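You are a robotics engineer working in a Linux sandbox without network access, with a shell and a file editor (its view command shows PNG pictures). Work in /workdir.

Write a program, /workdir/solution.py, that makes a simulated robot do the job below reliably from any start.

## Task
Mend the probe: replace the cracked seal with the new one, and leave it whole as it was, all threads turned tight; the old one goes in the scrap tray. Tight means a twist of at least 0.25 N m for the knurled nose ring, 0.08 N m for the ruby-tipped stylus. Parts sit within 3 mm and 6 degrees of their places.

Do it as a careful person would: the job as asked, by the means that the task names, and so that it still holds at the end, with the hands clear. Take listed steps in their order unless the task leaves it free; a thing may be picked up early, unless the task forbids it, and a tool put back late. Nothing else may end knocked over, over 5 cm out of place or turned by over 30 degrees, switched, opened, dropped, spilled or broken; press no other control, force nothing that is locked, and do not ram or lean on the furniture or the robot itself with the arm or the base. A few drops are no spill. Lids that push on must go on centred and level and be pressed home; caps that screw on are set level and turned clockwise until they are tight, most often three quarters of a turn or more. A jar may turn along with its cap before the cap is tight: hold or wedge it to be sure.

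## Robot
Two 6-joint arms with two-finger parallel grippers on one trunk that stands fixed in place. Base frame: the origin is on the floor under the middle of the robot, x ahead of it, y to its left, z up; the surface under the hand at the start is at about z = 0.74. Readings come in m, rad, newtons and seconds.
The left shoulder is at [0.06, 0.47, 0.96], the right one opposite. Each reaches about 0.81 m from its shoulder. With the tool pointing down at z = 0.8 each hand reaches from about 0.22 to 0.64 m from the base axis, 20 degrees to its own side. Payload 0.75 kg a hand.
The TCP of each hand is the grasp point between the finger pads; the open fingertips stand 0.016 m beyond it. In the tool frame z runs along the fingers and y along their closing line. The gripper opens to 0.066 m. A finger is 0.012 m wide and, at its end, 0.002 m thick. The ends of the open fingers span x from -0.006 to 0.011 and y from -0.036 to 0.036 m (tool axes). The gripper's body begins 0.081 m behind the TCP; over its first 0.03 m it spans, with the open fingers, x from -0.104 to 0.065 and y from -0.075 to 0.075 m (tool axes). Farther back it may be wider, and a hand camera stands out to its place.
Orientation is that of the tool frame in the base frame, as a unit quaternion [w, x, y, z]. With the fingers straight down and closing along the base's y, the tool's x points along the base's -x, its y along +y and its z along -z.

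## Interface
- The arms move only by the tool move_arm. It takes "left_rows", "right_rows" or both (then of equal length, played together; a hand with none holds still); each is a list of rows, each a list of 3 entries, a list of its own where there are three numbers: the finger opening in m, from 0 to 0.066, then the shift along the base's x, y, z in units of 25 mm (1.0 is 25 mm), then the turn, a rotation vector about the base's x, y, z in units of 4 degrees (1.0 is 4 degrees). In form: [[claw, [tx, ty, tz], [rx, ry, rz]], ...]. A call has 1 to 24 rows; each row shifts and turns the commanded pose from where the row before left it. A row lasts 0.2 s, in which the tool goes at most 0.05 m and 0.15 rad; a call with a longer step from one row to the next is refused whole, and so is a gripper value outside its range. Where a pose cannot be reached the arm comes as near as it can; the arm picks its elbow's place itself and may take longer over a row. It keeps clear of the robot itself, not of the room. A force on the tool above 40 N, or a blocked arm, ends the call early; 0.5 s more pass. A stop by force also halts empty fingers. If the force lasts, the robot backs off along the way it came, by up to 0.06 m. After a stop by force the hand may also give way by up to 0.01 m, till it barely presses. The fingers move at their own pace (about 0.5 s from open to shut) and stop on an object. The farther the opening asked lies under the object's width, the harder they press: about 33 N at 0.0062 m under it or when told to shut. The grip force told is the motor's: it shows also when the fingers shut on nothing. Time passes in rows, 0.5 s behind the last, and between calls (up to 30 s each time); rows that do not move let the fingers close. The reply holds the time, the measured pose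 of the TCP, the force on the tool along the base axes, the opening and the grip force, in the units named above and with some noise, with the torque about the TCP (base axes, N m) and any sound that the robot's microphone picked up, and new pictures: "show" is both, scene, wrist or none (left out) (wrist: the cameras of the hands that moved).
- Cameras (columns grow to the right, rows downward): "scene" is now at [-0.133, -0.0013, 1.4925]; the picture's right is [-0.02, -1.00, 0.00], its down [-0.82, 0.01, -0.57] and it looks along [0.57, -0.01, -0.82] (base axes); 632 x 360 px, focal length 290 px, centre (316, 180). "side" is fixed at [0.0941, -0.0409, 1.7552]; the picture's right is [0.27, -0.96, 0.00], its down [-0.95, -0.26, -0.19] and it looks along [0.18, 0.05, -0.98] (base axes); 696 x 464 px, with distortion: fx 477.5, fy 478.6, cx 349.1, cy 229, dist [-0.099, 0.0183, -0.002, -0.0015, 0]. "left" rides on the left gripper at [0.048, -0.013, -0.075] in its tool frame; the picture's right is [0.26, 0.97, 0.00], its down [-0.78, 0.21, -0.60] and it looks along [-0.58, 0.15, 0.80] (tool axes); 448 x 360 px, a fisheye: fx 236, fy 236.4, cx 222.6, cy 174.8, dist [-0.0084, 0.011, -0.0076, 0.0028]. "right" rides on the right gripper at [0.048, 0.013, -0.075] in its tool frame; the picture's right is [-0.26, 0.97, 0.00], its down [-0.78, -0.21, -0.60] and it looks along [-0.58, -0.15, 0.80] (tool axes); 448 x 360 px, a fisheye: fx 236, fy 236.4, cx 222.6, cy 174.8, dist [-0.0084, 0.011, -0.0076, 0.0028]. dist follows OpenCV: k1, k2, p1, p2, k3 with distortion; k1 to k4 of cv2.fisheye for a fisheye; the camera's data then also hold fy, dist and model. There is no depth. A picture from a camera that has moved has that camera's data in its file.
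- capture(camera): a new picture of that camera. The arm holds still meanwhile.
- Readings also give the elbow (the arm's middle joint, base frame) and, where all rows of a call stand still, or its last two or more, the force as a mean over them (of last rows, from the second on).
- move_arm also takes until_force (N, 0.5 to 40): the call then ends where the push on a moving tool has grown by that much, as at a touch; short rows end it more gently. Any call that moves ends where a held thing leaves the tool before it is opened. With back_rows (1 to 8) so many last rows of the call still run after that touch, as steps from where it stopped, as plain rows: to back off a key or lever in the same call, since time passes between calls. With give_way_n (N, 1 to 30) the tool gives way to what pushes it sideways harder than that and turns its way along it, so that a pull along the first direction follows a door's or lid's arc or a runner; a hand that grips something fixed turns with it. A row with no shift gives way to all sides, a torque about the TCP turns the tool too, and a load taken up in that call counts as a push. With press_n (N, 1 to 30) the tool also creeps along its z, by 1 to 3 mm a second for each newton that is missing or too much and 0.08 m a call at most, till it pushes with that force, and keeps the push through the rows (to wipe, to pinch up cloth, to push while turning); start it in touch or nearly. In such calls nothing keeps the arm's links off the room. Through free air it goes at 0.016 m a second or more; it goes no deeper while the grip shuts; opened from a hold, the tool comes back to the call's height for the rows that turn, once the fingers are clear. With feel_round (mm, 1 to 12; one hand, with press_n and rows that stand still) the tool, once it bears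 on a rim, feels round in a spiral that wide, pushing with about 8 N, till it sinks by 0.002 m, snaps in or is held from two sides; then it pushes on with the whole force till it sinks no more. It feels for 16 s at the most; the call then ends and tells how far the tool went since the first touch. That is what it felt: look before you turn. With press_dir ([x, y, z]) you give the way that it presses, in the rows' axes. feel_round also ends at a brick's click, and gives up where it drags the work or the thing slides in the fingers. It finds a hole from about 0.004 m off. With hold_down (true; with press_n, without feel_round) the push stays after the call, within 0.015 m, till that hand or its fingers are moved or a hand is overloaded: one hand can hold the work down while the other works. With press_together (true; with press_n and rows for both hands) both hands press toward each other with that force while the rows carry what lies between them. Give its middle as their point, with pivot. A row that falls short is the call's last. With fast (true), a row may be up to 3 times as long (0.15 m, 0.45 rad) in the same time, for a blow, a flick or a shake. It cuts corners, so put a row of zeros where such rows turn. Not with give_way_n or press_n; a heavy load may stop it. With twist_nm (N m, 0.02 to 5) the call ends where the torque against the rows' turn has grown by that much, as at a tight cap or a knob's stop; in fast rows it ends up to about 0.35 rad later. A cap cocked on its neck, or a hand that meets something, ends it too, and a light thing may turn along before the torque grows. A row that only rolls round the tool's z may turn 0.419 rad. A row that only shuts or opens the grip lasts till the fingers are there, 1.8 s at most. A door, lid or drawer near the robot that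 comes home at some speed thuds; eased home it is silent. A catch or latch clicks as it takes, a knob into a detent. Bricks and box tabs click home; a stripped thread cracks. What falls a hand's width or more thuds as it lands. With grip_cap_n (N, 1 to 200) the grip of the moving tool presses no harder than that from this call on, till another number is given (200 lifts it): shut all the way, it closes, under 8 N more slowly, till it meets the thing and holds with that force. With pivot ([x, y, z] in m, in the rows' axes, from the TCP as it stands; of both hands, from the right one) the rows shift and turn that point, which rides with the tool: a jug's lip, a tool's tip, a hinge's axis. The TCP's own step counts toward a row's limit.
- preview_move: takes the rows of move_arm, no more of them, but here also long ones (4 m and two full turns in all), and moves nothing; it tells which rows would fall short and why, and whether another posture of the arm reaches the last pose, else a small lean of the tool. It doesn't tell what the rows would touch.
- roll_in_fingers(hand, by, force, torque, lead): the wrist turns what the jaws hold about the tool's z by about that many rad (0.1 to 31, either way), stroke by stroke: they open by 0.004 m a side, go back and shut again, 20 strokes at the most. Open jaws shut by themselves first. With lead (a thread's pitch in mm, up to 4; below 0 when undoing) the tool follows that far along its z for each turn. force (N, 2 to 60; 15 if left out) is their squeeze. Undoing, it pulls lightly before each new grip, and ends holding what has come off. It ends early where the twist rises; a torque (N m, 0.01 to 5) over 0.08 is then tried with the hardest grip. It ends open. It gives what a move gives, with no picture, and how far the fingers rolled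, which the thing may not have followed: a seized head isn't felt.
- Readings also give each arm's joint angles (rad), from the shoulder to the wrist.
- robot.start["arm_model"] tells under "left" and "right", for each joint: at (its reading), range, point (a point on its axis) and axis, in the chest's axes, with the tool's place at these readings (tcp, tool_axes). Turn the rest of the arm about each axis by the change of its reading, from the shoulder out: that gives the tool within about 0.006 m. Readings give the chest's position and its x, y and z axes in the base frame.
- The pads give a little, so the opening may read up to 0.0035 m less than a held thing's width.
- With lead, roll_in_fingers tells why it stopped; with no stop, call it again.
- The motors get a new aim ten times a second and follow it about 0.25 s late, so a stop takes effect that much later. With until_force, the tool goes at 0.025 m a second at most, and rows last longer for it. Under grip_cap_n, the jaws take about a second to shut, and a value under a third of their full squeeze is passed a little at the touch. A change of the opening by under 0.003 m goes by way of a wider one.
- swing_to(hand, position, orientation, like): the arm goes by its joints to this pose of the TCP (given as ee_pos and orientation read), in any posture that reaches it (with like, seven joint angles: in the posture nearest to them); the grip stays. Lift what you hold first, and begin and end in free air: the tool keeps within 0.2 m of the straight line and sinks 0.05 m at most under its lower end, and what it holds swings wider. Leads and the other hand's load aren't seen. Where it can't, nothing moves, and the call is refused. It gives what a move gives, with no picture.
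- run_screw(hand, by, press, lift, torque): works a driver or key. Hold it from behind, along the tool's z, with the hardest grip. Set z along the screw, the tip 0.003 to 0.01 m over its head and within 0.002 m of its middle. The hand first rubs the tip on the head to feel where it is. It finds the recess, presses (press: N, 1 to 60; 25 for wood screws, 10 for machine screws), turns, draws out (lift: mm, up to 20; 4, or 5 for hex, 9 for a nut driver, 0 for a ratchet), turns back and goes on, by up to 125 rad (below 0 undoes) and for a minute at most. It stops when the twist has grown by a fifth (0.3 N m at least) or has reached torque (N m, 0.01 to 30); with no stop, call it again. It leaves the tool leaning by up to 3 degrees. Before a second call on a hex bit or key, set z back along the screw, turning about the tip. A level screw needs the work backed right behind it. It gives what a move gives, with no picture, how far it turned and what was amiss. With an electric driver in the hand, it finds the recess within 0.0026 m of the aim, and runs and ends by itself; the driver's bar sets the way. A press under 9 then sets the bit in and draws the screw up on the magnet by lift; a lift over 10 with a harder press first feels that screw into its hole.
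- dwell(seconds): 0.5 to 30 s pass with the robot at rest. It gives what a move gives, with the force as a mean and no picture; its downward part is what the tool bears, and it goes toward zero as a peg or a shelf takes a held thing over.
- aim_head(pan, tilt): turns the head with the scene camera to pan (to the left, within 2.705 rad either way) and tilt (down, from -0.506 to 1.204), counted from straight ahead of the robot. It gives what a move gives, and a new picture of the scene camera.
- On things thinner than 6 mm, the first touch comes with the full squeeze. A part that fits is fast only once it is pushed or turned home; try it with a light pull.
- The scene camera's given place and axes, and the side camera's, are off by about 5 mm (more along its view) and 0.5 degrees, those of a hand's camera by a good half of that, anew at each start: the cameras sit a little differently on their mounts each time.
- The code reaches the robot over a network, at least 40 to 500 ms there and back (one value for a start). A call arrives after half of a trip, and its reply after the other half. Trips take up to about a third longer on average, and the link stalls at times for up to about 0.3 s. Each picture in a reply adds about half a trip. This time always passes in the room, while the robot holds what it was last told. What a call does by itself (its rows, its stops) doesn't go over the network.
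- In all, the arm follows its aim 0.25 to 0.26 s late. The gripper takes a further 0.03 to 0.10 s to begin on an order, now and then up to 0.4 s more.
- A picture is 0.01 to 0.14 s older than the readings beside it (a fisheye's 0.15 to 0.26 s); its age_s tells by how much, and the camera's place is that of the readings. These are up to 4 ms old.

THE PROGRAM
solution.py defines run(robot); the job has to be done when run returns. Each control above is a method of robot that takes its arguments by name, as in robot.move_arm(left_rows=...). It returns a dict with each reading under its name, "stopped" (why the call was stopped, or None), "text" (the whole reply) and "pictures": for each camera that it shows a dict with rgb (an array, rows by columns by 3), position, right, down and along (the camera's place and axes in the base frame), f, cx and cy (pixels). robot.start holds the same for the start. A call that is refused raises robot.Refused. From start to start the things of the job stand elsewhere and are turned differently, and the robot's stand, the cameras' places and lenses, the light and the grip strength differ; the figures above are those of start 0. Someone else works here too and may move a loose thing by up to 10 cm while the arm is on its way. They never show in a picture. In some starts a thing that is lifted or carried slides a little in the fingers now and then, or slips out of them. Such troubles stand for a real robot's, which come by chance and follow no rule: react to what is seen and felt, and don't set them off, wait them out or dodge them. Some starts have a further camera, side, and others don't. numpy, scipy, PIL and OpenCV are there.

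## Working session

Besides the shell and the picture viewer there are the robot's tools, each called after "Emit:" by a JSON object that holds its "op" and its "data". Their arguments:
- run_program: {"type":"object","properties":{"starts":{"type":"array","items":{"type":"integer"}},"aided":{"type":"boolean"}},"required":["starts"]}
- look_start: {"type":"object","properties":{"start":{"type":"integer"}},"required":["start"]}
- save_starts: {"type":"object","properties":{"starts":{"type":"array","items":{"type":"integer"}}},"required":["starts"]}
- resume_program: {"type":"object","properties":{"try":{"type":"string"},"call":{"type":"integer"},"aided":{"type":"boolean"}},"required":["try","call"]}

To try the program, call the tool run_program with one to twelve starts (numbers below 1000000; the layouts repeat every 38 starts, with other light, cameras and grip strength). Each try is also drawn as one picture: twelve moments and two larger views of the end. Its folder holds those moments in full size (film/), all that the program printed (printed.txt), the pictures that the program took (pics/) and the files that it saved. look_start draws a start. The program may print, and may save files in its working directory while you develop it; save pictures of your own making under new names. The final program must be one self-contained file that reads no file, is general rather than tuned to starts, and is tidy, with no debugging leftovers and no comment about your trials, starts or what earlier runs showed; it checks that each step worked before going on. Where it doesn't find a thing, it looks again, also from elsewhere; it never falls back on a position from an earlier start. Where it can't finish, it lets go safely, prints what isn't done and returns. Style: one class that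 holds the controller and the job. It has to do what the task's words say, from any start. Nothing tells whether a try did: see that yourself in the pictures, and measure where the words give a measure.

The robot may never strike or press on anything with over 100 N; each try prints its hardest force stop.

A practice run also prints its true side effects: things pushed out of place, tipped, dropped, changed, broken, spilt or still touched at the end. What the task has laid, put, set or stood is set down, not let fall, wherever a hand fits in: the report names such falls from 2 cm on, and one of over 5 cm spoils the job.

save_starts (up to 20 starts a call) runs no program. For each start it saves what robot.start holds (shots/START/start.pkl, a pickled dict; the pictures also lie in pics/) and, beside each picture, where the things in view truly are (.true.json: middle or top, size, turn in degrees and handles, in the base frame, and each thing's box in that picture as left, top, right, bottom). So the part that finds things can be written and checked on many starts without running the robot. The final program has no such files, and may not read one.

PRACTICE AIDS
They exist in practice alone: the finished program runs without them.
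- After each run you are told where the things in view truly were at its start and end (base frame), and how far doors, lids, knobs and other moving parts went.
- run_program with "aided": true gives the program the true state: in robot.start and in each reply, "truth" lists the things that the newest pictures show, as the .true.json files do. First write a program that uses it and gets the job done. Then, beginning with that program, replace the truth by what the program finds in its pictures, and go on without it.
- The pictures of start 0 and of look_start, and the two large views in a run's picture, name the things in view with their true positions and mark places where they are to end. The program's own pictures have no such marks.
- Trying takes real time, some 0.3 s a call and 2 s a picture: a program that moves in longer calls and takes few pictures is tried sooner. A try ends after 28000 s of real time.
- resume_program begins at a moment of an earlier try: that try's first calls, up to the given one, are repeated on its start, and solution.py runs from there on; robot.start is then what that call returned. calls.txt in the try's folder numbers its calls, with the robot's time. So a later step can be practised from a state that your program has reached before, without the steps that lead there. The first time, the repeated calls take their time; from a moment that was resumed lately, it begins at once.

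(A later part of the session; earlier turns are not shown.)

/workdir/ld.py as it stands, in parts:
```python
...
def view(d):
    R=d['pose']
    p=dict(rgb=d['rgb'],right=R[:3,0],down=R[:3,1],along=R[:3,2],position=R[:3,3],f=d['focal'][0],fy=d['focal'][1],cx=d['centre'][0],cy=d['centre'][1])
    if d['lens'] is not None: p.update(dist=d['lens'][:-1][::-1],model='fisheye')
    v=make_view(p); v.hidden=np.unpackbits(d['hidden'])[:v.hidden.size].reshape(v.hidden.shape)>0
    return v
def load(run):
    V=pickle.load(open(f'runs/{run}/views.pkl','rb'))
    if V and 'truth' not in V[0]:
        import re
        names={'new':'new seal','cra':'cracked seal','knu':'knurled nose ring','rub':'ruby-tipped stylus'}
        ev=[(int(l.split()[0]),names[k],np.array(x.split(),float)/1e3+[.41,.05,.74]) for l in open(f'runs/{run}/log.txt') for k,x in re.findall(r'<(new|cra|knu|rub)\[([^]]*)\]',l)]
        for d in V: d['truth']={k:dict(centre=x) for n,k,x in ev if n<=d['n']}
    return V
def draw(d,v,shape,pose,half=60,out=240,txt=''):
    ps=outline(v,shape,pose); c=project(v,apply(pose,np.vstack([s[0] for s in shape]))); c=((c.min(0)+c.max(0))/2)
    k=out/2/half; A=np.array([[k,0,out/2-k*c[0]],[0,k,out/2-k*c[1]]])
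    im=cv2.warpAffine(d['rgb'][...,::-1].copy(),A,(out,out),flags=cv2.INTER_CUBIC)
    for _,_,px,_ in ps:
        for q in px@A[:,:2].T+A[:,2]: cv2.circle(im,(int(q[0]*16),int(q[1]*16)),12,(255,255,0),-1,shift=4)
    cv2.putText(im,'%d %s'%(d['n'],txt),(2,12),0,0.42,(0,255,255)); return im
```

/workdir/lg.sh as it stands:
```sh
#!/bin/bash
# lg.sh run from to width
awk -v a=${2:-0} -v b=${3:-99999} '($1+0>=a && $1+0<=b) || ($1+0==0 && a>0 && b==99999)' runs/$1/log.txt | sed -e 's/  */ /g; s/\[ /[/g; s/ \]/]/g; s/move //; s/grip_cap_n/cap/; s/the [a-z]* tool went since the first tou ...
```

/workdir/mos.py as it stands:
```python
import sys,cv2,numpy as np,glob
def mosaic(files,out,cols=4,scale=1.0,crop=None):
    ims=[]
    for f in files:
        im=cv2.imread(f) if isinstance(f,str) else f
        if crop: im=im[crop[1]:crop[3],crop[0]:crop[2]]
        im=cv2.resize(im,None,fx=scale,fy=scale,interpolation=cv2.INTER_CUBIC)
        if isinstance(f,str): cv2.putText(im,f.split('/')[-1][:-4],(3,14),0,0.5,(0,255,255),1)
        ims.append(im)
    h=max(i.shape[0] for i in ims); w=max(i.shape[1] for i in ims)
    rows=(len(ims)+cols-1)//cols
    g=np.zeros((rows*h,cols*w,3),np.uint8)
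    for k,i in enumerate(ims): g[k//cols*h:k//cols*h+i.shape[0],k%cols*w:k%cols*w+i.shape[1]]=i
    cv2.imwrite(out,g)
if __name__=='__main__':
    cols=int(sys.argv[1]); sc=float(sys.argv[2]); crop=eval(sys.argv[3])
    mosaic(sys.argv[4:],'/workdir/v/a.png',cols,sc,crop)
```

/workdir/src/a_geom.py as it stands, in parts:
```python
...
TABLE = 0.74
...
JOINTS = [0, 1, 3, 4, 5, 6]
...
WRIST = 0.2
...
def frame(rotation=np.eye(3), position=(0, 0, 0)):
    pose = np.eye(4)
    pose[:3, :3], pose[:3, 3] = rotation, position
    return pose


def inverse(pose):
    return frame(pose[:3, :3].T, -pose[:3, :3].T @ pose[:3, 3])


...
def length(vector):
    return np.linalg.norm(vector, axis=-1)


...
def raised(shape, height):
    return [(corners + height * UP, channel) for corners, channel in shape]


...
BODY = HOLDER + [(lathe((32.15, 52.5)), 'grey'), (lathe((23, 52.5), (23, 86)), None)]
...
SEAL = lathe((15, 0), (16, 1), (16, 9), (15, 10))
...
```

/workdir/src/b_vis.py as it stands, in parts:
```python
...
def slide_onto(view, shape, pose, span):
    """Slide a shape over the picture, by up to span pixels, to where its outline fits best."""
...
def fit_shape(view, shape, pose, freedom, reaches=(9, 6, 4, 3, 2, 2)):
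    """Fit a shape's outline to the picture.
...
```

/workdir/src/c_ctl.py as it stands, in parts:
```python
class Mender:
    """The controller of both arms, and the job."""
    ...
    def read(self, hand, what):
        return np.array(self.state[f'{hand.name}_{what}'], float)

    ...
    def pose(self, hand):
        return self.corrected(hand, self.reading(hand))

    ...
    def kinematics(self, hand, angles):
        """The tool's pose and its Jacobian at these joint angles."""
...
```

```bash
                ('screw the stylus tight', self.refit, self.stylus)]

    def mend(self, done=0):
        steps = self.steps()
        try:
            for self.done in range(done, len(steps)):
                self.persist(*steps[self.done][1:])
            print('The probe is mended.')
        except (Mishap, self.robot.Refused) as mishap:
            print(f'Stopped: {mishap}. Not done: ' + '; '.join(step[0] for step in steps[self.done:]))
        try:
            self.persist(self.let_go, tries=3)
        except (Mishap, self.robot.Refused) as mishap:
            print(f'The hands could not be cleared: {mishap}.')


def run(robot):
    Mender(robot).mend()
E
python3 - <<'E'
s=open('/workdir/src/a_geom.py').read()
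s=s.replace("thread=2 * np.pi * turns, tight","thread=2 * np.pi * turns, engaged=2 * np.pi * turns, tight")
s=s.replace("CLEAR = 0.21\n","CLEAR = 0.21\nLEANS = np.arange(0, 0.7, 0.06)\n")
open('/workdir/src/a_geom.py','w').write(s)
s=open('/workdir/src/b_vis.py').read()
s=s.replace("def match_red(","def find_red(").replace("best cover a red patch, and the overlap.","cover a red patch, or None.")
s=s.replace("""key=lambda match: match[1])
    return best
""","""key=lambda match: match[1])
    if best[1] < 0.68:
        return None
    return view.pose @ fit_shape(view, shape, inverse(view.pose) @ best[0], [0.01, 0.01, 0, 0, 0, 0.2], (2, 2, 2))[0]
""")
s=s.replace("""    return frame(turn(np.cross(old, new))) @ pose
""","""    distance = length(apply(pose, np.vstack([piece[1] for piece in pieces]).mean(0)))
    return shifted(pose, (new - old) * distance)
""")
open('/workdir/src/b_vis.py','w').write(s)
s=open('/workdir/src/dev.py').read()
s=s.replace("""                    if name == 'capture':
""","""                    if name in ('capture', 'aim_head'):
                        outer.pic = list(r['pictures'].values())[0]
                    if name == 'aim_head': pickle.dump((outer.pic, getattr(outer, 'known', {})), open('scene%d.pkl' % outer.n, 'wb'))
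                    if name == 'capture':
""").replace("rgb=v.rgb.astype(np.uint8)","rgb=np.array(s.pic['rgb']), load=hand.load and (hand.load.name, hand.load.in_hand), table=hand.table").replace("'snaps', 'rec')}","'snaps', 'rec', 'pic')}")
a=s.index("def _wrap");b=s.index("def run(")
s=s[:a]+'''    def note(s, mishap): s.log('MISHAP', mishap); print(s.n, mishap)
_fits = []
_fit_shape = fit_shape
def fit_shape(*a, **k):
    r = _fit_shape(*a, **k); _fits.append('%.2f/%d' % r[1:]); return r
def _wrap(name):
    def f(s, *a, **k):
        del _fits[:]
        r = getattr(Mender, name)(s, *a, **k)
        o = s.probe[:3, 3]
        x = ('bias %s %s' % (np.round(a[0].bias[:3] * 1e3, 1), np.round(np.degrees(a[0].bias[3:]), 1)) if name == 'sight_probe' else
             '%s %s' % (a[1].name, a[1].place is not None and np.round((a[1].place - o) * 1e3, 1)) if name == 'sight_part' else
             '%s %s' % (np.round(a[0].load.in_hand[:3, 3] * 1e3, 1), np.round(np.degrees(a[0].load.in_hand[:2, 2]), 1)) if name == 'sight_load' else '')
        s.log(name.upper(), np.round((r - o) * 1e3) if name == 'free_spot' else round(r * 1e3, 1) if isinstance(r, float) else r, x, *_fits[:6])
        return r
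    setattr(Dev, name, f)
for _n in ('sight_probe', 'sight_part', 'sight_load', 'sight_fitted', 'comes_off', 'free_spot', 'twist'): _wrap(_n)
def _enter(name):
    def f(s, *a, **k):
        s.log('>>', name, *[x.name for x in a if hasattr(x, 'name')])
        return getattr(Mender, name)(s, *a, **k)
    setattr(Dev, name, f)
for _n in ('calibrate', 'find', 'pick_up', 'put_down', 'scrap', 'remove', 'set_on', 'tighten', 'refit', 'recover', 'let_go'): _enter(_n)
'''+s[b:]
s=s.replace("""                o = s.probe[:3, 3] if s.probe is not None else 0
                x =""","""                if not hasattr(s, 'origin'): s.origin = np.array([q for q in r['truth'] if 'nose ring' in q['name']][0]['centre'][:2] + [TABLE])
                o = s.origin
                x =""").replace("            super().__init__(R())","            super().__init__(R()); s.log(s.brief(robot.start))")
open('/workdir/src/dev.py','w').write(s)
open('/workdir/job.py','w').write('''def experiment(m):
    m.mend(getattr(m,'done',0))
''')
E
python3 mk.py job.py; python3 -c "import solution"; cat > plan1.py <<'E'
import pickle,glob,time
from ld import *
import core
class Rb: start=pickle.load(open('shots/0/start.pkl','rb'))
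for f in sorted(glob.glob('runs/0[12]*/scene.pkl')):
    p,t=pickle.load(open(f,'rb')); s=int(f.split('start')[1].split('/')[0]); t0=time.time()
    m=Mender(Rb); v=make_view(p); m.overview=lambda *a:(v,colours(v,table_colour(v,GRID[32:80,100:180])))
    m.survey(); o,w=sorted(m.hands.values(), key=lambda hand: -length(m.probe[:3, 3] - hand.shoulder)); out='%d %s P%s'%(s%38,w.name[0],np.rint(m.probe[:2,3]*100))
    def st(h,part,foot):
        pose,merit=m.stance(h,part,foot,LEANS)
        return ' %s(l%.0f r%.0f %.1f)'%(h.name[0],np.degrees(np.arccos(min(1,-pose[2,2]))),np.degrees(m.rolled(h,pose)),merit) if pose is not None else ' none'
    for part in (m.stylus,m.ring):
        part.place=m.probe[:3,3]; part.place=m.free_spot(part,[w]); out+=' %s'%np.rint(part.place[:2]*100)+st(w,part,part.place)
    T=apply(m.tray,4*MM*UP); h,_=m.best_hand(m.old_seal,T,w); out+=' tray'+st(h,m.old_seal,T)
    if h is not w:
        q=m.free_spot(m.old_seal,[h,w]); out+=' relay%s'%np.rint(q[:2]*100)+st(w,m.old_seal,q)+st(h,m.old_seal,q)
    h,_=m.best_hand(m.new_seal,m.new_seal.place,w); out+=' seal'+st(h,m.new_seal,m.new_seal.place)
    print(out.replace('. ',' ').replace('.]',']').replace('  ',' '),'%.0fs'%(time.time()-t0))
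E
python3 plan1.py
```

```text
2 l P[46 11] [49 23] l(l0 r0 2.0) [34 8] l(l0 r15 2.0) tray l(l0 r90 1.2) seal r(l31 r-0 1.5) 1s
4 l P[40 5] [28 8] l(l0 r-30 2.0) [51 12] l(l0 r15 2.0) tray r(l0 r-30 1.3) relay[31 -4] l(l0 r-15 2.0) r(l0 r30 2.0) seal l(l0 r120 1.9) 1s
6 l P[40 19] [49 11] l(l0 r0 2.0) [28 20] l(l0 r-0 2.0) tray r(l0 r150 1.3) relay[37 2] l(l0 r0 2.0) r(l0 r0 2.0) seal l(l0 r30 2.0) 1s
9 l P[41 5] [30 6] l(l0 r0 2.0) [42 17] l(l0 r0 2.0) tray r(l0 r-45 1.3) relay[33 -4] l(l0 r-15 2.0) r(l0 r30 2.0) seal r(l17 r-0 1.7) 1s
13 l P[33 19] [40 9] l(l0 r0 2.0) [45 17] l(l0 r-0 2.0) tray r(l10 r-0 1.0) relay[31 5] l(l0 r0 2.0) r(l0 r-30 2.0) seal l(l21 r-90 1.0) 1s
14 l P[41 6] [30 2] l(l0 r-0 2.0) [42 18] l(l0 r-0 2.0) tray r(l0 r-75 1.3) relay[33 -6] l(l0 r0 2.0) r(l0 r-45 2.0) seal l(l0 r0 2.0) 1s
15 l P[46 10] [34 11] l(l0 r0 2.0) [46 23] l(l0 r-15 2.0) tray l(l0 r75 1.3) seal l(l10 r-0 -0.2) 1s
17 l P[36 23] [36 11] l(l0 r-0 2.0) [48 20] l(l0 r-0 2.0) tray l(l0 r-75 1.4) seal l(l14 r-90 0.6) 1s
21 l P[41 5] [46 17] l(l0 r0 2.0) [30 0] l(l0 r30 2.0) tray r(l0 r-30 1.3) relay[28 -9] l(l3 r30 1.9) r(l0 r-45 2.0) seal r(l17 r75 0.3) 1s
28 l P[41 0] [30 -4] l(l0 r0 2.0) [28 5] l(l0 r-0 2.0) tray r(l0 r-60 1.2) relay[ 28 -12] l(l14 r-30 1.6) r(l0 r-15 2.0) seal l(l17 r-60 1.1) 1s
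29 l P[32 19] [37 8] l(l0 r0 2.0) [43 14] l(l0 r0 2.0) tray r(l0 r30 1.4) relay[28 6] l(l0 r15 2.0) r(l0 r-45 2.0) seal l(l17 r-45 0.9) 1s
30 l P[33 20] [31 32] l(l0 r-0 2.0) [33 8] l(l0 r-0 2.0) tray r(l0 r0 1.4) relay[31 -1] l(l0 r0 2.0) r(l0 r-0 2.0) seal l(l7 r-105 1.6) 1s
0 l P[42 5] [30 6] l(l0 r0 2.0) [45 18] l(l0 r0 2.0) tray r(l0 r-75 1.4) relay[31 -3] l(l0 r0 2.0) r(l0 r15 2.0) seal l(l0 r45 2.0) 1s
1 l P[41 5] [30 6] l(l0 r0 2.0) [33 -3] l(l0 r-30 2.0) tray r(l0 r0 1.3) relay[28 -9] l(l3 r-30 1.9) r(l0 r-15 2.0) seal l(l0 r0 2.0) 1s
2 l P[47 10] [52 21] l(l0 r-0 2.0) [34 11] l(l0 r0 2.0) tray r(l0 r-15 1.4) relay[31 3] l(l0 r-0 2.0) r(l0 r45 2.0) seal r(l31 r0 1.5) 1s
3 l P[42 16] [30 17] l(l0 r0 2.0) [37 5] l(l0 r-0 2.0) tray r(l0 r-75 1.3) relay[28 6] l(l0 r15 2.0) r(l0 r-15 2.0) seal l(l0 r0 2.0) 1s
4 l P[41 5] [30 8] l(l0 r0 2.0) [33 -3] l(l0 r-30 2.0) tray r(l0 r-30 1.3) relay[28 -9] l(l3 r-30 1.9) r(l0 r-15 2.0) seal l(l0 r105 1.9) 1s
5 l P[46 11] [43 23] l(l0 r15 2.0) [39 2] l(l0 r-30 2.0) tray r(l0 r-45 1.3) relay[30 3] l(l0 r0 2.0) r(l0 r0 2.0) seal l(l0 r0 2.0) 1s
6 l P[39 19] [51 14] l(l0 r0 2.0) [45 8] l(l0 r0 2.0) tray r(l0 r-30 1.4) relay[36 2] l(l0 r0 2.0) r(l0 r0 2.0) seal l(l7 r-75 1.7) 1s
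7 l P[37 6] [37 18] l(l0 r-0 2.0) [30 15] l(l0 r-45 2.0) tray r(l0 r-89 1.3) relay[36 -6] l(l7 r0 1.9) r(l0 r75 1.9) seal l(l0 r-15 2.0) 1s
8 r P[41 -5] [ 46 -16] r(l0 r0 2.0) [28 -7] r(l0 r-0 2.0) tray r(l0 r-15 1.4) seal r(l0 r-0 2.0) 1s
9 l P[44 6] [43 18] l(l0 r-0 2.0) [31 6] l(l0 r-0 2.0) tray r(l0 r-45 1.3) relay[34 -3] l(l0 r-30 2.0) r(l0 r30 2.0) seal r(l24 r0 1.6) 1s
10 l P[47 11] [51 23] l(l0 r0 2.0) [36 6] l(l0 r15 2.0) tray r(l0 r-45 1.3) relay[28 2] l(l0 r-15 1.8) r(l0 r30 2.0) seal r(l34 r-0 1.4) 1s
11 l P[41 5] [30 0] l(l0 r0 2.0) [42 18] l(l0 r-0 2.0) tray r(l0 r-60 1.3) relay[28 -7] l(l0 r45 1.9) r(l0 r-75 1.9) seal l(l0 r105 1.9) 2s
```

Emit:
{"op": "run_program", "data": {"starts": [0,8,22,3], "aided": true}}

```text
start 0: the program ran to its end; ended at 335 s after 279 calls; force stops 0; side effects: none; picture: runs/023_start0/film.png
truly, at the start (base frame, m): new seal middle [0.358, 0.166, 0.745], turned -85.0 degrees; knurled nose ring middle [0.41, 0.05, 0.837], turned -90.0 degrees; ruby-tipped stylus middle [0.41, 0.05, 0.876], turned -90.0 degrees; scrap top [0.261, -0.204, 0.744], turned -116.0 degrees; scrap tray middle [0.261, -0.204, 0.754], turned -116.0 degrees; leaflet middle [0.623, -0.042, 0.873], turned -96.0 degrees
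truly, at the end (base frame, m): new seal middle [0.358, 0.166, 0.745], turned -85.0 degrees; knurled nose ring middle [0.442, 0.168, 0.752], turned -94.0 degrees; ruby-tipped stylus middle [0.296, -0.001, 0.765], turned -169.0 degrees; cracked seal middle [0.254, -0.205, 0.749], turned -73.0 degrees; scrap top [0.257, -0.211, 0.744], turned -116.0 degrees; scrap tray middle [0.257, -0.211, 0.754], turned -116.0 degrees; bearing block middle [0.28, -0.78, 0.753], turned -82.0 degrees
152 the fingers missed the cracked seal
163 the fingers missed the cracked seal
176 the fingers missed the cracked seal
224 the cracked seal is not in the tray
232 the cracked seal is not where it was
251 the cracked seal is not where it was
270 the cracked seal is not where it was
277 the cracked seal is not where it was
Stopped: the cracked seal is not where it was. Not done: put the cracked seal in the scrap tray; fit the new seal; screw the nose ring tight; screw the stylus tight

start 8: the program ran to its end; ended at 329 s after 199 calls; force stops 0; side effects: none; picture: runs/023_start8/film.png
truly, at the start (base frame, m): new seal middle [0.296, 0.02, 0.745], turned -169.0 degrees; knurled nose ring middle [0.41, -0.05, 0.837], turned -90.0 degrees; ruby-tipped stylus middle [0.41, -0.05, 0.876], turned -90.0 degrees; scrap top [0.328, -0.256, 0.744], turned -70.0 degrees; scrap tray middle [0.328, -0.256, 0.754], turned -70.0 degrees; leaflet middle [0.625, 0.02, 0.873], turned -82.0 degrees
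truly, at the end (base frame, m): new seal middle [0.296, 0.02, 0.745], turned -169.0 degrees; knurled nose ring middle [0.308, -0.131, 0.752], turned 140.0 degrees; ruby-tipped stylus middle [0.456, -0.16, 0.765], turned -142.0 degrees; cracked seal middle [0.326, -0.258, 0.749], turned -120.0 degrees; scrap top [0.328, -0.255, 0.744], turned -70.0 degrees; scrap tray middle [0.328, -0.255, 0.754], turned -70.0 degrees
109 the nose ring slipped
164 the cracked seal is not in the tray
172 the cracked seal is not where it was
180 the cracked seal is not where it was
188 the cracked seal is not where it was
196 the cracked seal is not where it was
Stopped: the cracked seal is not where it was. Not done: put the cracked seal in the scrap tray; fit the new seal; screw the nose ring tight; screw the stylus tight

start 22: the program ran to its end; ended at 225 s after 174 calls; force stops 0; side effects: none; picture: runs/023_start22/film.png
truly, at the start (base frame, m): new seal middle [0.26, 0.105, 0.745], turned -29.0 degrees; knurled nose ring middle [0.36, 0.0, 0.837], turned -90.0 degrees; ruby-tipped stylus middle [0.36, 0.0, 0.876], turned -90.0 degrees; scrap top [0.275, -0.133, 0.744], turned -107.0 degrees; scrap tray middle [0.275, -0.133, 0.754], turned -107.0 degrees; leaflet middle [0.611, -0.084, 0.873], turned -86.0 degrees
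truly, at the end (base frame, m): new seal middle [0.26, 0.105, 0.745], turned -29.0 degrees; knurled nose ring middle [0.333, 0.146, 0.752], turned -77.0 degrees; ruby-tipped stylus middle [0.406, 0.115, 0.765], turned -130.0 degrees; cracked seal middle [0.36, 0.0, 0.839], turned -90.0 degrees; scrap top [0.275, -0.133, 0.744], turned -107.0 degrees
130 the fingers missed the cracked seal
147 the fingers missed the cracked seal
158 the fingers missed the cracked seal
161 the cracked seal does not show on the probe
171 the fingers missed the cracked seal
Stopped: the fingers missed the cracked seal. Not done: take the cracked seal off; put the cracked seal in the scrap tray; fit the new seal; screw the nose ring tight; screw the stylus tight

start 3: the program ran to its end; ended at 402 s after 288 calls; force stops 0; side effects: none; picture: runs/023_start3/film.png
truly, at the start (base frame, m): new seal middle [0.363, 0.284, 0.745], turned 21.0 degrees; knurled nose ring middle [0.41, 0.15, 0.837], turned -90.0 degrees; ruby-tipped stylus middle [0.41, 0.15, 0.876], turned -90.0 degrees; scrap top [0.305, -0.147, 0.744], turned -116.0 degrees; scrap tray middle [0.305, -0.147, 0.754], turned -116.0 degrees
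truly, at the end (base frame, m): new seal middle [0.363, 0.284, 0.745], turned 21.0 degrees; knurled nose ring middle [0.282, 0.157, 0.752], turned -106.0 degrees; ruby-tipped stylus middle [0.374, 0.034, 0.765], turned -161.0 degrees; cracked seal middle [0.305, -0.146, 0.749], turned 172.0 degrees; scrap top [0.305, -0.147, 0.744], turned -116.0 degrees; bearing block middle [0.28, -0.68, 0.753], turned -82.0 degrees; flanged bush middle [0.38, -0.7, 0.755], turned -90.0 degrees; spacer box middle [0.48, -0.68, 0.755], turned -96.0 degrees
161 the cracked seal is not in the tray
168 the cracked seal is not where it was
173 the cracked seal is not where it was
230 the cracked seal was not found
286 the cracked seal was not found
Stopped: the cracked seal was not found. Not done: put the cracked seal in the scrap tray; fit the new seal; screw the nose ring tight; screw the stylus tight
```

```bash
cd /workdir; ./lg.sh 023_start22 0 131 170 | grep -E "SIGHT|MISHAP|COMES|>>" | cut -c1-110; ./lg.sh 023_start22 124 131 170
```

```text
5 >> calibrate right
8 SIGHT_PROBE True bias [6.3 4.1 1.4] [-1.3 0.7 -3.8] 0.87/212 0.87/212
8 >> calibrate left
14 SIGHT_PROBE True bias [5.3 6. 2.] [-0.5 0.3 -1.9] 0.86/204 0.86/204
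16 SIGHT_PROBE True bias [5.5 8.7 3.8] [-0.8 0. -2.3] 0.87/235 0.87/235
16 >> restylus
19 SIGHT_PROBE True bias [5. 7.2 1.5] [-0.8 0.2 -0.2] 0.92/200 0.92/200
19 SIGHT_FITTED 0.8 0.75/32
21 SIGHT_PROBE True bias [6.9 7.1 4.1] [-0.8 0.4 -1.2] 0.92/255 0.92/255
23 SIGHT_PROBE True bias [6. 6.4 0.6] [-0.9 0.4 -1.4] 0.91/299 0.91/299
56 COMES_OFF True 
57 >> put_down left
60 SIGHT_LOAD True [1.5 0.1 18.1] [-0.7 0.] 0.85/40
66 SIGHT_PART True stylus [47.6 114.2 -0.3] 0.76/38 0.76/38
66 >> renose ring
70 SIGHT_PROBE True bias [8.3 9.8 0.7] [-0.9 0.3 -1.2] 0.91/172 0.91/172
70 SIGHT_FITTED -1.3 0.89/76
73 SIGHT_PROBE True bias [6.5 6.5 0.8] [-1. 0.5 -1.4] 0.95/243 0.95/243
75 SIGHT_PROBE True bias [5.2 5.9 3.] [-1. 0.6 -1.7] 0.97/284 0.97/284
107 COMES_OFF True 
109 >> put_down left
112 SIGHT_LOAD True [1.7 -0. 18.7] [-0.6 0.] 0.75/93
117 SIGHT_PART True nose ring [-28.8 146.4 5.9] 0.94/93 0.94/93
117 >> recracked seal
122 SIGHT_PROBE True bias [7.5 6.3 -0.1] [-1. 0.5 -1.8] 0.83/180 0.83/180
122 SIGHT_FITTED 1.5 0.51/55
124 SIGHT_PROBE True bias [7.3 5.9 3.7] [-0.9 0.4 -1.8] 0.80/235 0.80/235
126 SIGHT_PROBE True bias [5.5 5.4 2.9] [-0.8 0.2 -1.7] 0.84/256 0.84/256
130 MISHAP the fingers missed the cracked seal
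130 >> recover
131 >> recracked seal
124 SIGHT_PROBE True bias [7.3 5.9 3.7] [-0.9 0.4 -1.8] 0.80/235 0.80/235
125 l t182 p[1. -2.4 128.5] tilt[0. 0.1] q6 0.06 gap 52.4/0N F[1 -2 3] T[0.08 -0.02 -0.03] 
126 SIGHT_PROBE True bias [5.5 5.4 2.9] [-0.8 0.2 -1.7] 0.84/256 0.84/256
127 l t183 p[1.6 -2. 112.3] tilt[-0.3 0.4] q6 0.05 gap 52.4/0N F[3 -4 2] T[0.12 0.02 0.09] 
128 l t184 p[0.7 -2.5 110.7] tilt[-0.4 0.2] q6 0.05 gap 37.8/33N F[5 -8 5] T[0.19 0.09 0.12] 
129 l t185 p[0.7 -2.5 110.7] tilt[-0.4 0.2] q6 0.05 gap 37.8/33N F[4 -10 5] T[0.23 -0.02 0.17] 
130 l t187 p[1. -2.9 110.7] tilt[-0.3 0.2] q6 0.05 gap 51.8/0N F[2 -5 1] T[0.11 0.12 0.01] 
130 MISHAP the fingers missed the cracked seal
130 >> recover
131 l t188 p[1.3 -3.3 162.9] tilt[-0.8 1.] q6 0.05 gap 51.8/0N F[-1 0 -5] T[-0.09 0.04 0.12] 
131 >> recracked seal
```

```bash
cd /workdir; ./lg.sh 023_start8 103 118 210
```

```text
103 r t190 p[0.1 -1.1 119.1] tilt[-0.1 -0.2] q6 -2.68 gap 66.0/0N F[2 4 -5] T[-0.09 0.01 -0.06] <knu[0 0 100] y66 t0>
104 r t194 p[1.8 0.7 122.2] tilt[0.2 0.3] q6 2.70 gap 66.0/0N F[6 8 -3] T[0.07 0. 0.08] 
105 r t195 p[1.3 -1.1 111.4] tilt[0.3 0.1] q6 2.74 gap 66.0/0N F[2 2 4] T[-0.03 0.09 0.08] 
106 r t196 p[-1.2 0.4 109.3] tilt[0.3 0.1] q6 2.73 gap 66.0/0N F[4 2 2] T[-0.07 0.02 -0.11] 
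107 r t197 p[-0.2 -0.1 108.9] tilt[0.3 0.] q6 2.73 gap 48.2/34N F[-6 -9 0] T[0.22 -0.55 -0.12] <knu[0 0 100] y65 t0>
108 r t199 p[0.4 -1. 108.6] tilt[-0.1 0.3] q6 2.35 gap 47.5/31N F[2 2 2] T[-0.09 0.03 -0.97] <knu[0 0 100] y68 t0>
109 r t201 p[-29.9 17.9 107.9] tilt[-1.8 0.3] q6 0.75 gap 0.0/24N F[3 6 1] T[0.15 -0.06 0.08] stopped in row 6 : the held thing left the tool; RESET <knu[0 0 100] y-1 t0>
109 MISHAP the nose ring slipped
109 >> recover
110 r t203 p[-31.9 17.7 107.7] tilt[-2.1 0.] q6 0.77 gap 66.0/0N F[0 2 0] T[0.1 -0.01 0.] <knu[0 0 100] y22 t0>
111 r t204 p[-30.1 18.4 168.9] tilt[-2. -0.] q6 0.77 gap 66.0/0N F[0 -1 -4] T[0.04 -0.08 0.07] 
111 >> renose ring
112 r t206 p[-28.5 21.7 172.9] tilt[-1.8 1.1] q6 2.69 gap 66.0/0N F[4 7 -3] T[0.12 0.01 0.07] 
113 r t208 p[2.1 -2.9 169.] tilt[0. -0.2] q6 2.73 gap 66.0/0N F[11 14 1] T[-0.04 0.1 0.1] 
114 SIGHT_PROBE True bias [4.4 -15.3 0.1] [1.3 4.1 -0.4] 0.74/177 0.74/177
114 SIGHT_FITTED 0.8 0.89/76
115 r t209 p[0.6 -0. 157.4] tilt[0.3 0.2] q6 2.73 gap 66.0/0N F[1 1 4] T[-0.12 -0.04 0.11] 
116 SIGHT_PROBE True bias [4.4 -14.5 -1.3] [1.3 4.2 -0.4] 0.91/233 0.91/233
117 r t211 p[-0.8 -0.1 126.] tilt[0.1 0.] q6 2.73 gap 66.0/0N F[2 1 3] T[-0.06 0. 0.07] 
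118 SIGHT_PROBE True bias [4.5 -15.3 -2.] [1.3 4.3 -0.5] 0.91/266 0.91/266
```

```bash
cd /workdir; sed -i 's/s\/move \/\/;/s\/ move \/ \/;/' lg.sh; ./lg.sh 023_start8 76 102 190 | grep -v "gap 66" | sed -e 's/tilt\[[^]]*\]//'; ./lg.sh 023_start8 119 128 190 | sed -e 's/tilt\[[^]]*\]//'
```

```text
76 r t136 p[-0.2 -0.7 111.8]  q6 2.71 gap 48.3/33N F[2 0 4] T[0.02 0.31 -0.06] 
77 r t137 p[0.1 -0.8 111.7]  q6 2.32 gap 48.3/33N F[1 -1 5] T[-0.21 0.46 -0.11] <knu[0 0 97] y-68 t0>
78 r t141 p[-0.6 -0.2 111.7]  q6 -2.68 gap 48.3/33N F[-3 -3 5] T[0.42 0.12 -0.17] <knu[0 0 98] y-141 t0>
83 r t150 p[-0. -0.3 112.]  q6 2.73 gap 48.2/33N F[6 8 0] T[0.07 0.1 -0.05] 
84 r t152 p[0.1 -0.3 112.1]  q6 2.33 gap 48.2/33N F[7 10 -3] T[-0.02 0.15 -0.13] <knu[0 0 98] y-118 t0>
85 r t155 p[0.1 -0. 113.5]  q6 -2.66 gap 48.2/33N F[4 5 0] T[0.42 0.09 -0.1] <knu[0 0 99] y169 t0>
90 r t165 p[0.1 -0. 110.5]  q6 2.72 gap 48.2/33N F[0 -1 4] T[-0.19 0.38 -0.02] 
91 r t167 p[0.2 -0.1 110.6]  q6 2.33 gap 48.2/33N F[-8 -11 0] T[0.08 -0.15 -0.15] <knu[0 0 99] y-168 t0>
92 r t170 p[-0.1 -0. 110.6]  q6 -2.66 gap 48.1/33N F[-2 -4 5] T[0. 0.15 -0.16] <knu[0 0 100] y118 t0>
99 r t182 p[-0. -0.8 110.]  q6 2.72 gap 48.1/33N F[8 11 -1] T[-0.09 0.47 0.] 
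100 r t184 p[0.2 -0.9 110.1]  q6 2.33 gap 48.1/33N F[5 7 -1] T[-0.22 0.42 -0.16] <knu[0 0 100] y141 t0>
101 r t187 p[0.1 -0.4 113.]  q6 -2.67 gap 48.1/33N F[-1 0 -4] T[0.1 0. -0.12] <knu[1 0 103] y67 t1>
102 r t189 p[-0. -2.4 116.]  q6 -2.68 gap 48.1/33N F[0 0 -7] T[0.13 -0.02 -0.01] <knu[0 -2 106] y68 t1>
102 COMES_OFF False 
119 r t213 p[-0.7 -0.1 110.]  q6 2.73 gap 66.0/0N F[1 1 2] T[-0.1 -0.03 0.19] 
120 r t214 p[-0.1 -0.8 107.6]  q6 2.74 gap 47.3/33N F[1 -2 4] T[0.11 0.1 0.13] 
121 r t216 p[0.3 -1. 107.7]  q6 2.35 gap 47.3/33N F[-2 -4 0] T[-0.25 0.47 -0.15] <knu[0 0 100] y44 t0>
122 r t219 p[-1.7 -0.1 107.7]  q6 -2.64 gap 47.3/33N F[-2 -2 2] T[0.07 -0.1 -0.16] <knu[0 0 101] y-30 t0>
123 r t221 p[-2.1 -1.3 112.4]  q6 -2.65 gap 47.3/33N F[0 0 -7] T[0.03 -0.14 -0.11] <knu[-1 -1 105] y-29 t1>
123 COMES_OFF False 
124 r t222 p[-1.8 -0.7 114.8]  q6 -2.65 gap 66.0/0N F[2 2 -5] T[0.08 0.02 -0.13] <knu[0 0 100] y-29 t0>
125 r t226 p[-1. 3.6 121.4]  q6 2.71 gap 66.0/0N F[8 11 0] T[-0.12 0.05 0.1] 
126 r t227 p[0.6 2.1 114.1]  q6 2.75 gap 66.0/0N F[0 2 3] T[-0.08 0.03 0.11] 
127 r t228 p[-0.8 -1.3 108.1]  q6 2.73 gap 66.0/0N F[0 1 2] T[-0.01 -0.06 -0.08] 
128 r t229 p[-0.8 -1.8 107.8]  q6 2.73 gap 66.0/0N F[-1 1 2] T[0.06 -0.08 -0.07] 
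```

```bash
cd /workdir; cat > sl1.py <<'E'
from ld import *
import sys,glob
class Rb: start=pickle.load(open('shots/0/start.pkl','rb'))
m=Mender(Rb)
for f in sorted(glob.glob('runs/%s_*/rec.pkl'%sys.argv[1])):
  rec=pickle.load(open(f,'rb'))
  for name,h in m.hands.items():
    rows=[];prev=None
    for n,c,k,r in rec:
        if name+'_ee_pos' not in r or c=='aim_head': continue
        m.state=r; q=m.read(h,'joint angles')[JOINTS]; tool,J=m.kinematics(h,q)
        reach=length(tool[:2,3]-WRIST*tool[:2,2]-h.shoulder[:2])
        tq=-(J.T@np.r_[m.read(h,'wrist_force'),m.read(h,'ft_torque')])
        t2=-(J[:3].T+np.cross(J[3:].T,-WRIST*tool[:3,2]))@m.read(h,'wrist_force')
        if prev is not None and m.read(h,'finger_force')<5 and reach>.3: rows.append(np.r_[reach,q-prev,tq,t2])
        prev=q
    A=np.array(rows); out='%s %s '%(f.split('/')[1],name[0])
    if len(A)<20: continue
    for j in range(6):
        col=13+j if j in (1,2) else 7+j
        p=A[A[:,1+j]>.02]; q=A[A[:,1+j]<-.02]
        if len(p)>1 and len(q)>1: out+='| %.2f(%.2f) %.2f(%.2f) '%(np.median(p[:,col]),p[:,col].std(),np.median(q[:,col]),q[:,col].std())
        else: out+='| - '
    print(out,'r%.2f'%np.median(A[:,0]))
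E
python3 sl1.py 023
cat > pt2.py <<'E'
from ld import *
ims=[]
for run in ('023_start0','023_start8','023_start3','023_start22'):
    out=[]
    for d in load(run):
        t=d['truth'].get('cracked seal')
        if not t or d['gap']<.035: continue
        c=np.array(t['centre'])-[0,0,.005]; c[:2]+=d['probe'][:2,3]-np.round(d['probe'][:2,3]*100-[1,0])//1*0-np.array(load.P if 0 else {'0':(.41,.05),'8':(.41,-.05),'3':(.41,.15),'22':(.36,0)}[run[9:]])
        if length((c-d['tool'][:3,3]))>.09: continue
        v=view(d); r,g,b=cv2.split(v.rgb); v.channels.update(a=-2*b,b=g-2.5*b,c=-g-b)
        o='%d z%d:'%(d['n'],(c[2]-TABLE)*1e3)
        for ch in 'abc':
            sh=[(SEAL,ch)]; P=slide_onto(v,sh,inverse(v.pose)@frame(position=c),16)
            P,s,n=fit_shape(v,sh,P,[.01,.01,.005,.005,.005,0],(6,4,3,2,2)); o+=' %.2f/%.0f'%(s,((v.pose@P)[2,3]-c[2])*1e3)
        out.append(o)
    print(run,' | '.join(out[::max(1,len(out)//7)]))
E
python3 pt2.py
```

```text
023_start0 l | - | 1.50(0.40) -2.51(1.02) | 0.77(0.41) -1.20(0.49) | - | -0.14(1.41) 0.24(2.05) | -0.10(0.12) -0.11(0.03)  r0.54
023_start0 r | - | 0.94(0.39) -1.42(0.20) | 1.01(0.10) -1.05(0.27) | - | -0.57(1.11) 0.01(1.22) | 0.08(0.07) -0.09(0.03)  r0.33
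023_start22 l | - | 1.56(0.44) -2.46(0.38) | 0.84(0.33) -1.30(0.46) | - | -0.12(1.45) 0.51(2.04) | 0.09(0.10) -0.08(0.03)  r0.56
023_start3 l | 0.05(0.21) -0.21(0.20) | 1.21(0.24) -2.16(0.38) | 0.91(0.23) -1.14(0.20) | - | -1.75(1.29) 0.20(1.31) | -0.02(0.10) -0.10(0.06)  r0.47
023_start3 r | 0.30(0.14) 0.17(0.19) | 1.01(0.26) -1.63(0.84) | 1.17(0.14) -1.22(0.54) | - | -2.08(1.31) 0.47(1.57) | 0.09(0.09) -0.14(0.04)  r0.46
023_start8 r | 0.12(0.09) -0.37(0.35) | 1.17(0.34) -1.64(0.39) | 0.98(0.19) -1.32(0.14) | - | -0.22(0.99) 0.30(1.24) | 0.10(0.04) -0.09(0.01)  r0.54
023_start0 136 z93: 0.61/5 0.63/3 0.64/4 | 142 z93: 0.69/5 0.67/-1 0.74/5 | 156 z93: 0.64/0 0.75/-5 0.59/1 | 166 z93: 0.58/5 0.61/7 0.58/4 | 171 z93: 0.57/3 0.57/3 0.57/3 | 180 z93: 0.55/-1 0.46/3 0.55/4 | 194 z0: 0.90/4 0.97/4 0.55/-4 | 209 z0: 0.64/-3 0.65/-3 0.61/-3 | 224 z4: 0.36/-3 0.64/-1 0.39/-2
023_start8 147 z93: 0.63/-3 0.71/-4 0.62/-1 | 149 z93: 0.61/4 0.80/1 0.58/3 | 151 z93: 0.53/2 0.51/2 0.51/3 | 164 z4: 0.86/-0 0.98/-1 0.63/-6 | 172 z4: 0.57/-7 1.00/1 0.59/-7 | 180 z4: 0.58/-7 0.95/1 0.59/-8 | 188 z4: 0.91/2 1.00/1 0.65/-8 | 196 z4: 0.56/-7 1.00/1 0.57/-5
023_start3 114 z93: 0.63/5 0.60/6 0.61/4 | 116 z93: 0.50/6 0.71/1 0.66/0 | 118 z93: 0.56/3 0.55/2 0.56/4 | 130 z0: 0.97/2 1.00/2 0.93/2 | 142 z0: 0.91/2 0.95/2 0.63/-5 | 145 z0: 0.91/2 0.93/2 0.86/2 | 148 z0: 0.86/1 0.90/1 0.82/1 | 161 z4: 0.12/-2 0.49/-5 0.17/-2
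023_start22 122 z93: 0.67/4 0.58/4 0.71/3 | 124 z93: 0.44/1 0.53/-1 0.60/3 | 126 z93: 0.49/4 0.69/1 0.46/5 | 133 z93: 0.55/3 0.55/4 0.50/2 | 135 z93: 0.65/4 0.61/3 0.62/4 | 137 z93: 0.48/4 0.70/1 0.50/4 | 150 z93: 0.55/1 0.59/4 0.48/-0 | 152 z93: 0.46/3 0.56/-1 0.52/4 | 154 z93: 0.68/3 0.77/2 0.69/8 | 161 z93: 0.53/5 0.54/5 0.39/2 | 162 z93: 0.61/0 0.55/3 0.48/6 | 164 z93: 0.47/-1 0.49/4 0.56/5 | 166 z93: 0.71/5 0.66/-1 0.72/5
```

```bash
cd /workdir; ./lg.sh 023_start0 0 190 190 | grep -E "SIGHT_PROBE|gap 3[0-9].[0-9]/3" | sed -e 's/tilt\[[^]]*\]//; s/T\[.*//; s/SIGHT_PROBE True//' | cut -c1-80
cat > pr1.py <<'E'
from ld import *
import sys
ims=[]
for run,ns in (('023_start22',(122,124,126)),('023_start0',(136,142,171))):
    for d in load(run):
        if d['n'] in ns:
            v=view(d); P,s,n=fit_shape(v,BODY,inverse(v.pose)@d['probe'],[.005]*3+[.003,.003,.06])
            ims.append(draw(d,v,BODY+raised([(SEAL,'brown')],.094),P,110,520,'%.2f'%s))
mosaic(ims,'v/a.png',3)
E
python3 pr1.py
```

```text
9  bias [4.4 -7.6 2.6] [-0.6 0.9 -2.2] 0.54/188 0.62/182
15  bias [2.4 -3.9 0.2] [2.7 1.1 -1.5] 0.92/213 0.92/213
17  bias [0.8 -4.3 0.2] [3. 1.1 -1.8] 0.96/239 0.96/239
21  bias [2.6 -5.2 0.2] [2.8 0.7 -1.3] 0.96/200 0.96/200
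23  bias [2.3 -4.2 6.6] [2.7 0.6 -1.8] 0.95/257 0.95/257
31  bias [2. -3.8 -1.3] [2.7 0.6 -2.] 0.88/305 0.88/305
77  bias [0.6 -3.8 -0.6] [2.8 0.5 -2.] 0.94/172 0.94/172
79  bias [1.6 -3.8 3.3] [2.6 0.5 -1.9] 0.92/251 0.92/251
81  bias [1.9 -3.4 1.7] [2.7 0.6 -2.2] 0.89/289 0.89/289
136  bias [4.4 2.8 -1.2] [2.7 0.7 -1.9] 0.94/172 0.94/172
139  bias [2.6 -3.4 -1.4] [2.8 0.9 -1.8] 0.95/245 0.95/245
142  bias [3.4 -2.8 0.2] [2.8 0.9 -1.8] 0.95/256 0.95/256
150 l t198 p[3.2 -0.4 106.2]  q6 0.00 gap 37.7/33N F[-1 -1 -1] 
151 l t199 p[3.2 -0.4 106.2]  q6 0.00 gap 37.7/33N F[0 -2 0] 
154  bias [1.6 -4.1 -5.4] [2.8 0.9 -1.9] 0.99/183 0.99/183
156  bias [1.5 -4.1 0.8] [2.8 1. -1.7] 0.94/237 0.94/237
158  bias [2.2 -4.6 5.7] [2.8 0.7 -2.1] 0.94/255 0.94/255
161 l t206 p[1.5 -1.8 112.6]  q6 0.00 gap 37.7/33N F[-10 12 1] 
162 l t207 p[1.5 -1.8 112.6]  q6 0.00 gap 37.7/33N F[-10 11 0] 
166  bias [3.4 -5.1 -0.2] [2.8 0.8 -1.9] 0.98/184 0.98/184
169  bias [1.5 -3.5 -1.7] [2.8 0.9 -1.8] 0.92/242 0.93/242
171  bias [1.9 -3.9 1.8] [2.9 1. -2.] 0.92/257 0.92/257
174 l t216 p[1.6 -1.5 111.7]  q6 0.00 gap 37.7/33N F[-1 1 4] 
175 l t217 p[1.6 -1.5 111.7]  q6 0.00 gap 37.7/33N F[-1 2 5] 
178  bias [1.6 -3.7 -5.6] [2.9 1. -1.7] 0.99/183 0.99/183
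180  bias [2.2 -4. -0.8] [2.9 1. -1.8] 0.95/238 0.95/238
182  bias [1.7 -3.9 -1.1] [2.8 1. -2.] 0.94/255 0.94/255
184 l t224 p[1.7 -2.5 112.2]  q6 -0.00 gap 30.3/33N F[2 0 4] 
185 l t226 p[1.6 -1.7 136.9]  q6 0.01 gap 30.3/33N F[1 0 -5] 
186 l t227 p[2.8 -3.3 169.9]  q6 0.01 gap 30.3/33N F[-1 0 -4] 
187 l t229 p[-59.1 -98.6 168.2]  q6 -0.25 gap 30.3/33N F[-10 15 -2] 
189 l t231 p[-53.6 -111.2 51.4]  q6 -0.27 gap 30.3/33N F[1 -2 3] 
190 l t232 p[-54.2 -106. 27.9]  q6 -0.26 gap 30.3/33N F[-9 17 2] 
```

View /workdir/v/a.png

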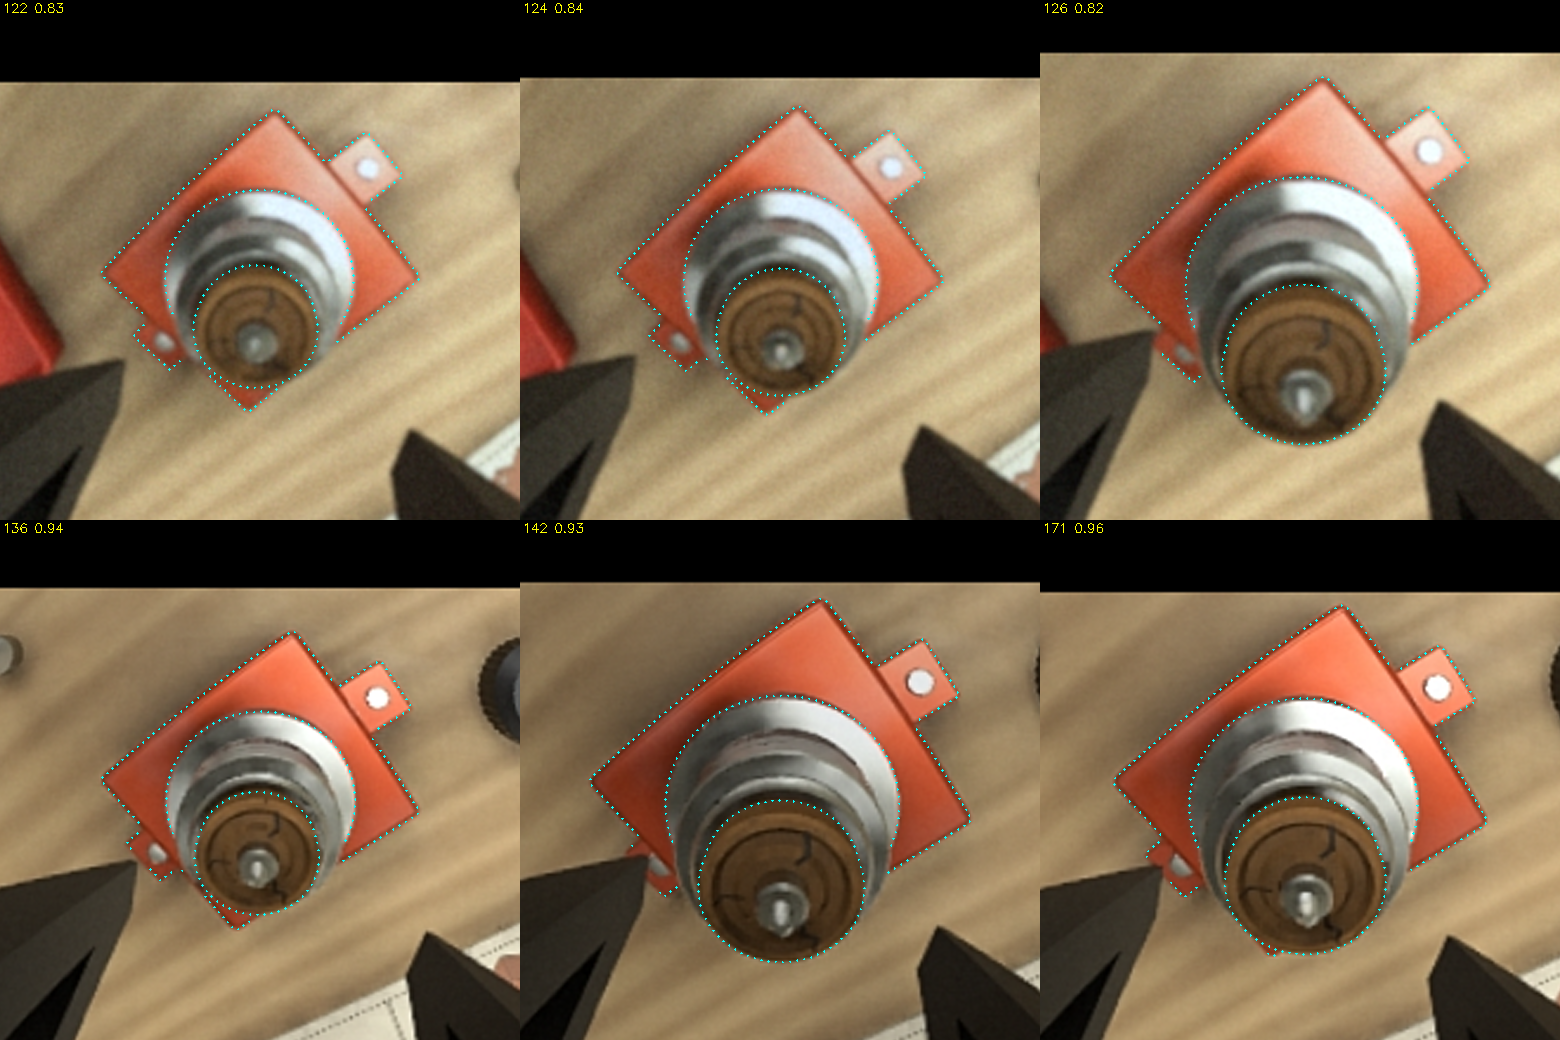

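```bash
cd /workdir; (./lg.sh 023_start0 22 31; ./lg.sh 023_start0 140 149;  ./lg.sh 023_start0 36 47) | grep -v SIGHT | sed -e 's/T\[.*//' | cut -c1-100; python3 -c "
import json;print(json.load(open('runs/023_start0/pics/023_left.json'))['age_s'])"; sed -n 22,25p runs/023_start0/calls.txt | cut -c1-150
```

```text
22 l t29 p[-0.3 -0.5 180.1] tilt[-0. -0.3] q6 -2.71 gap 40.1/0N F[9 -10 1] 
24 l t30 p[-4.6 0.4 149.5] tilt[-0.1 0.1] q6 -2.69 gap 40.1/0N F[1 -1 3] 
25 l t31 p[-1.5 -1.2 144.3] tilt[0.1 0.2] q6 -2.69 gap 40.1/0N F[-9 8 0] 
26 l t32 p[0.8 -0.2 144.4] tilt[0.1 -0.] q6 -2.70 gap 40.1/0N F[-6 5 0] 
27 l t33 p[1. -0.1 144.4] tilt[0.1 -0.] q6 -2.70 gap 40.1/0N F[2 -3 0] 
28 l t34 p[1. 0. 144.4] tilt[0.1 -0.] q6 -2.70 gap 40.1/0N F[1 -2 -1] 
29 l t34 p[0.6 1. 143.5] tilt[-0.1 0.2] q6 -2.70 gap 40.1/0N F[7 -9 0] 
30 l t35 p[-0.4 1.9 143.5] tilt[-0.3 0.3] q6 -2.70 gap 40.1/0N F[0 -1 -2] 
140 l t190 p[2.7 -1.5 131.1] tilt[-0.2 -0.3] q6 -0.00 gap 52.4/0N F[11 -13 -2] 
141 l t190 p[2.1 -1.7 127.2] tilt[0.1 0.1] q6 -0.00 gap 52.4/0N F[2 -1 3] 
143 l t192 p[0.4 -1.6 112.6] tilt[0.2 0.1] q6 0.00 gap 52.4/0N F[2 -2 3] 
144 l t192 p[0.6 -2.8 110.9] tilt[-0.2 0.3] q6 0.00 gap 52.4/0N F[-10 11 0] 
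145 l t193 p[0.5 -3. 110.9] tilt[-0.2 0.2] q6 0.00 gap 52.4/0N F[-9 10 0] 
146 l t194 p[1.4 -4.3 112.5] tilt[-0.2 0.] q6 0.00 gap 52.4/0N F[-7 7 0] 
147 l t195 p[3.2 -4.4 112.5] tilt[-0. -0.2] q6 0.00 gap 52.4/0N F[2 -3 1] 
148 l t196 p[2.5 -3.2 110.7] tilt[-0.1 -0.1] q6 0.00 gap 52.4/0N F[6 -7 0] 
149 l t196 p[2.5 -3.1 110.6] tilt[-0.1 -0.1] q6 0.00 gap 52.4/0N F[6 -7 0] 
36 l t43 p[-0.3 1.1 130.6] tilt[-0.2 -0.1] q6 2.70 gap 39.4/0N F[-4 5 1] 
37 l t46 p[0.7 1.5 127.2] tilt[-0.2 0.2] q6 -2.68 gap 39.4/0N F[5 -5 1] 
38 l t47 p[-2.1 1.2 129.5] tilt[-0.5 0.6] q6 -2.71 gap 39.4/0N F[4 -4 -4] 
39 l t48 p[0.1 -1.2 133.3] tilt[0.1 -0.3] q6 -2.70 gap 39.4/0N F[10 -11 -2] 
40 l t49 p[0.9 -0.2 133.2] tilt[0.2 -0.2] q6 -2.69 gap 16.7/33N F[6 -8 0] 
41 l t51 p[0.9 -0.1 133.2] tilt[0.3 -0.2] q6 -2.30 gap 16.7/33N F[9 -9 -1] 
42 l t54 p[0.6 -0.6 134.] tilt[0.4 -0.3] q6 2.70 gap 16.7/33N F[10 -10 0] 
43 l t55 p[0.5 -0.7 134.2] tilt[0.2 -0.3] q6 2.71 gap 39.4/0N F[5 -5 -2] 
44 l t58 p[1. -0.9 134.8] tilt[0.4 -0.5] q6 -2.68 gap 39.4/0N F[9 -10 -1] 
45 l t59 p[-1.4 0.5 131.] tilt[-0.3 0.2] q6 -2.71 gap 39.4/0N F[-6 8 -1] 
46 l t60 p[-0.6 0.4 131.1] tilt[-0.2 0.1] q6 -2.71 gap 16.7/33N F[2 -2 4] 
47 l t62 p[-0.8 -0.1 131.2] tilt[-0.2 0.2] q6 -2.32 gap 16.7/33N F[2 -2 3] 
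22 29.3 s move_arm
23 29.3 s capture
24 30.4 s move_arm
25 31.3 s move_armTraceback (most recent call last):
  File "<string>", line 2, in <module>
    import json;print(json.load(open('runs/023_start0/pics/023_left.json'))['age_s'])
                                ~~~~^^^^^^^^^^^^^^^^^^^^^^^^^^^^^^^^^^^^^^
FileNotFoundError: [Errno 2] No such file or directory: 'runs/023_start0/pics/023_left.json'
```

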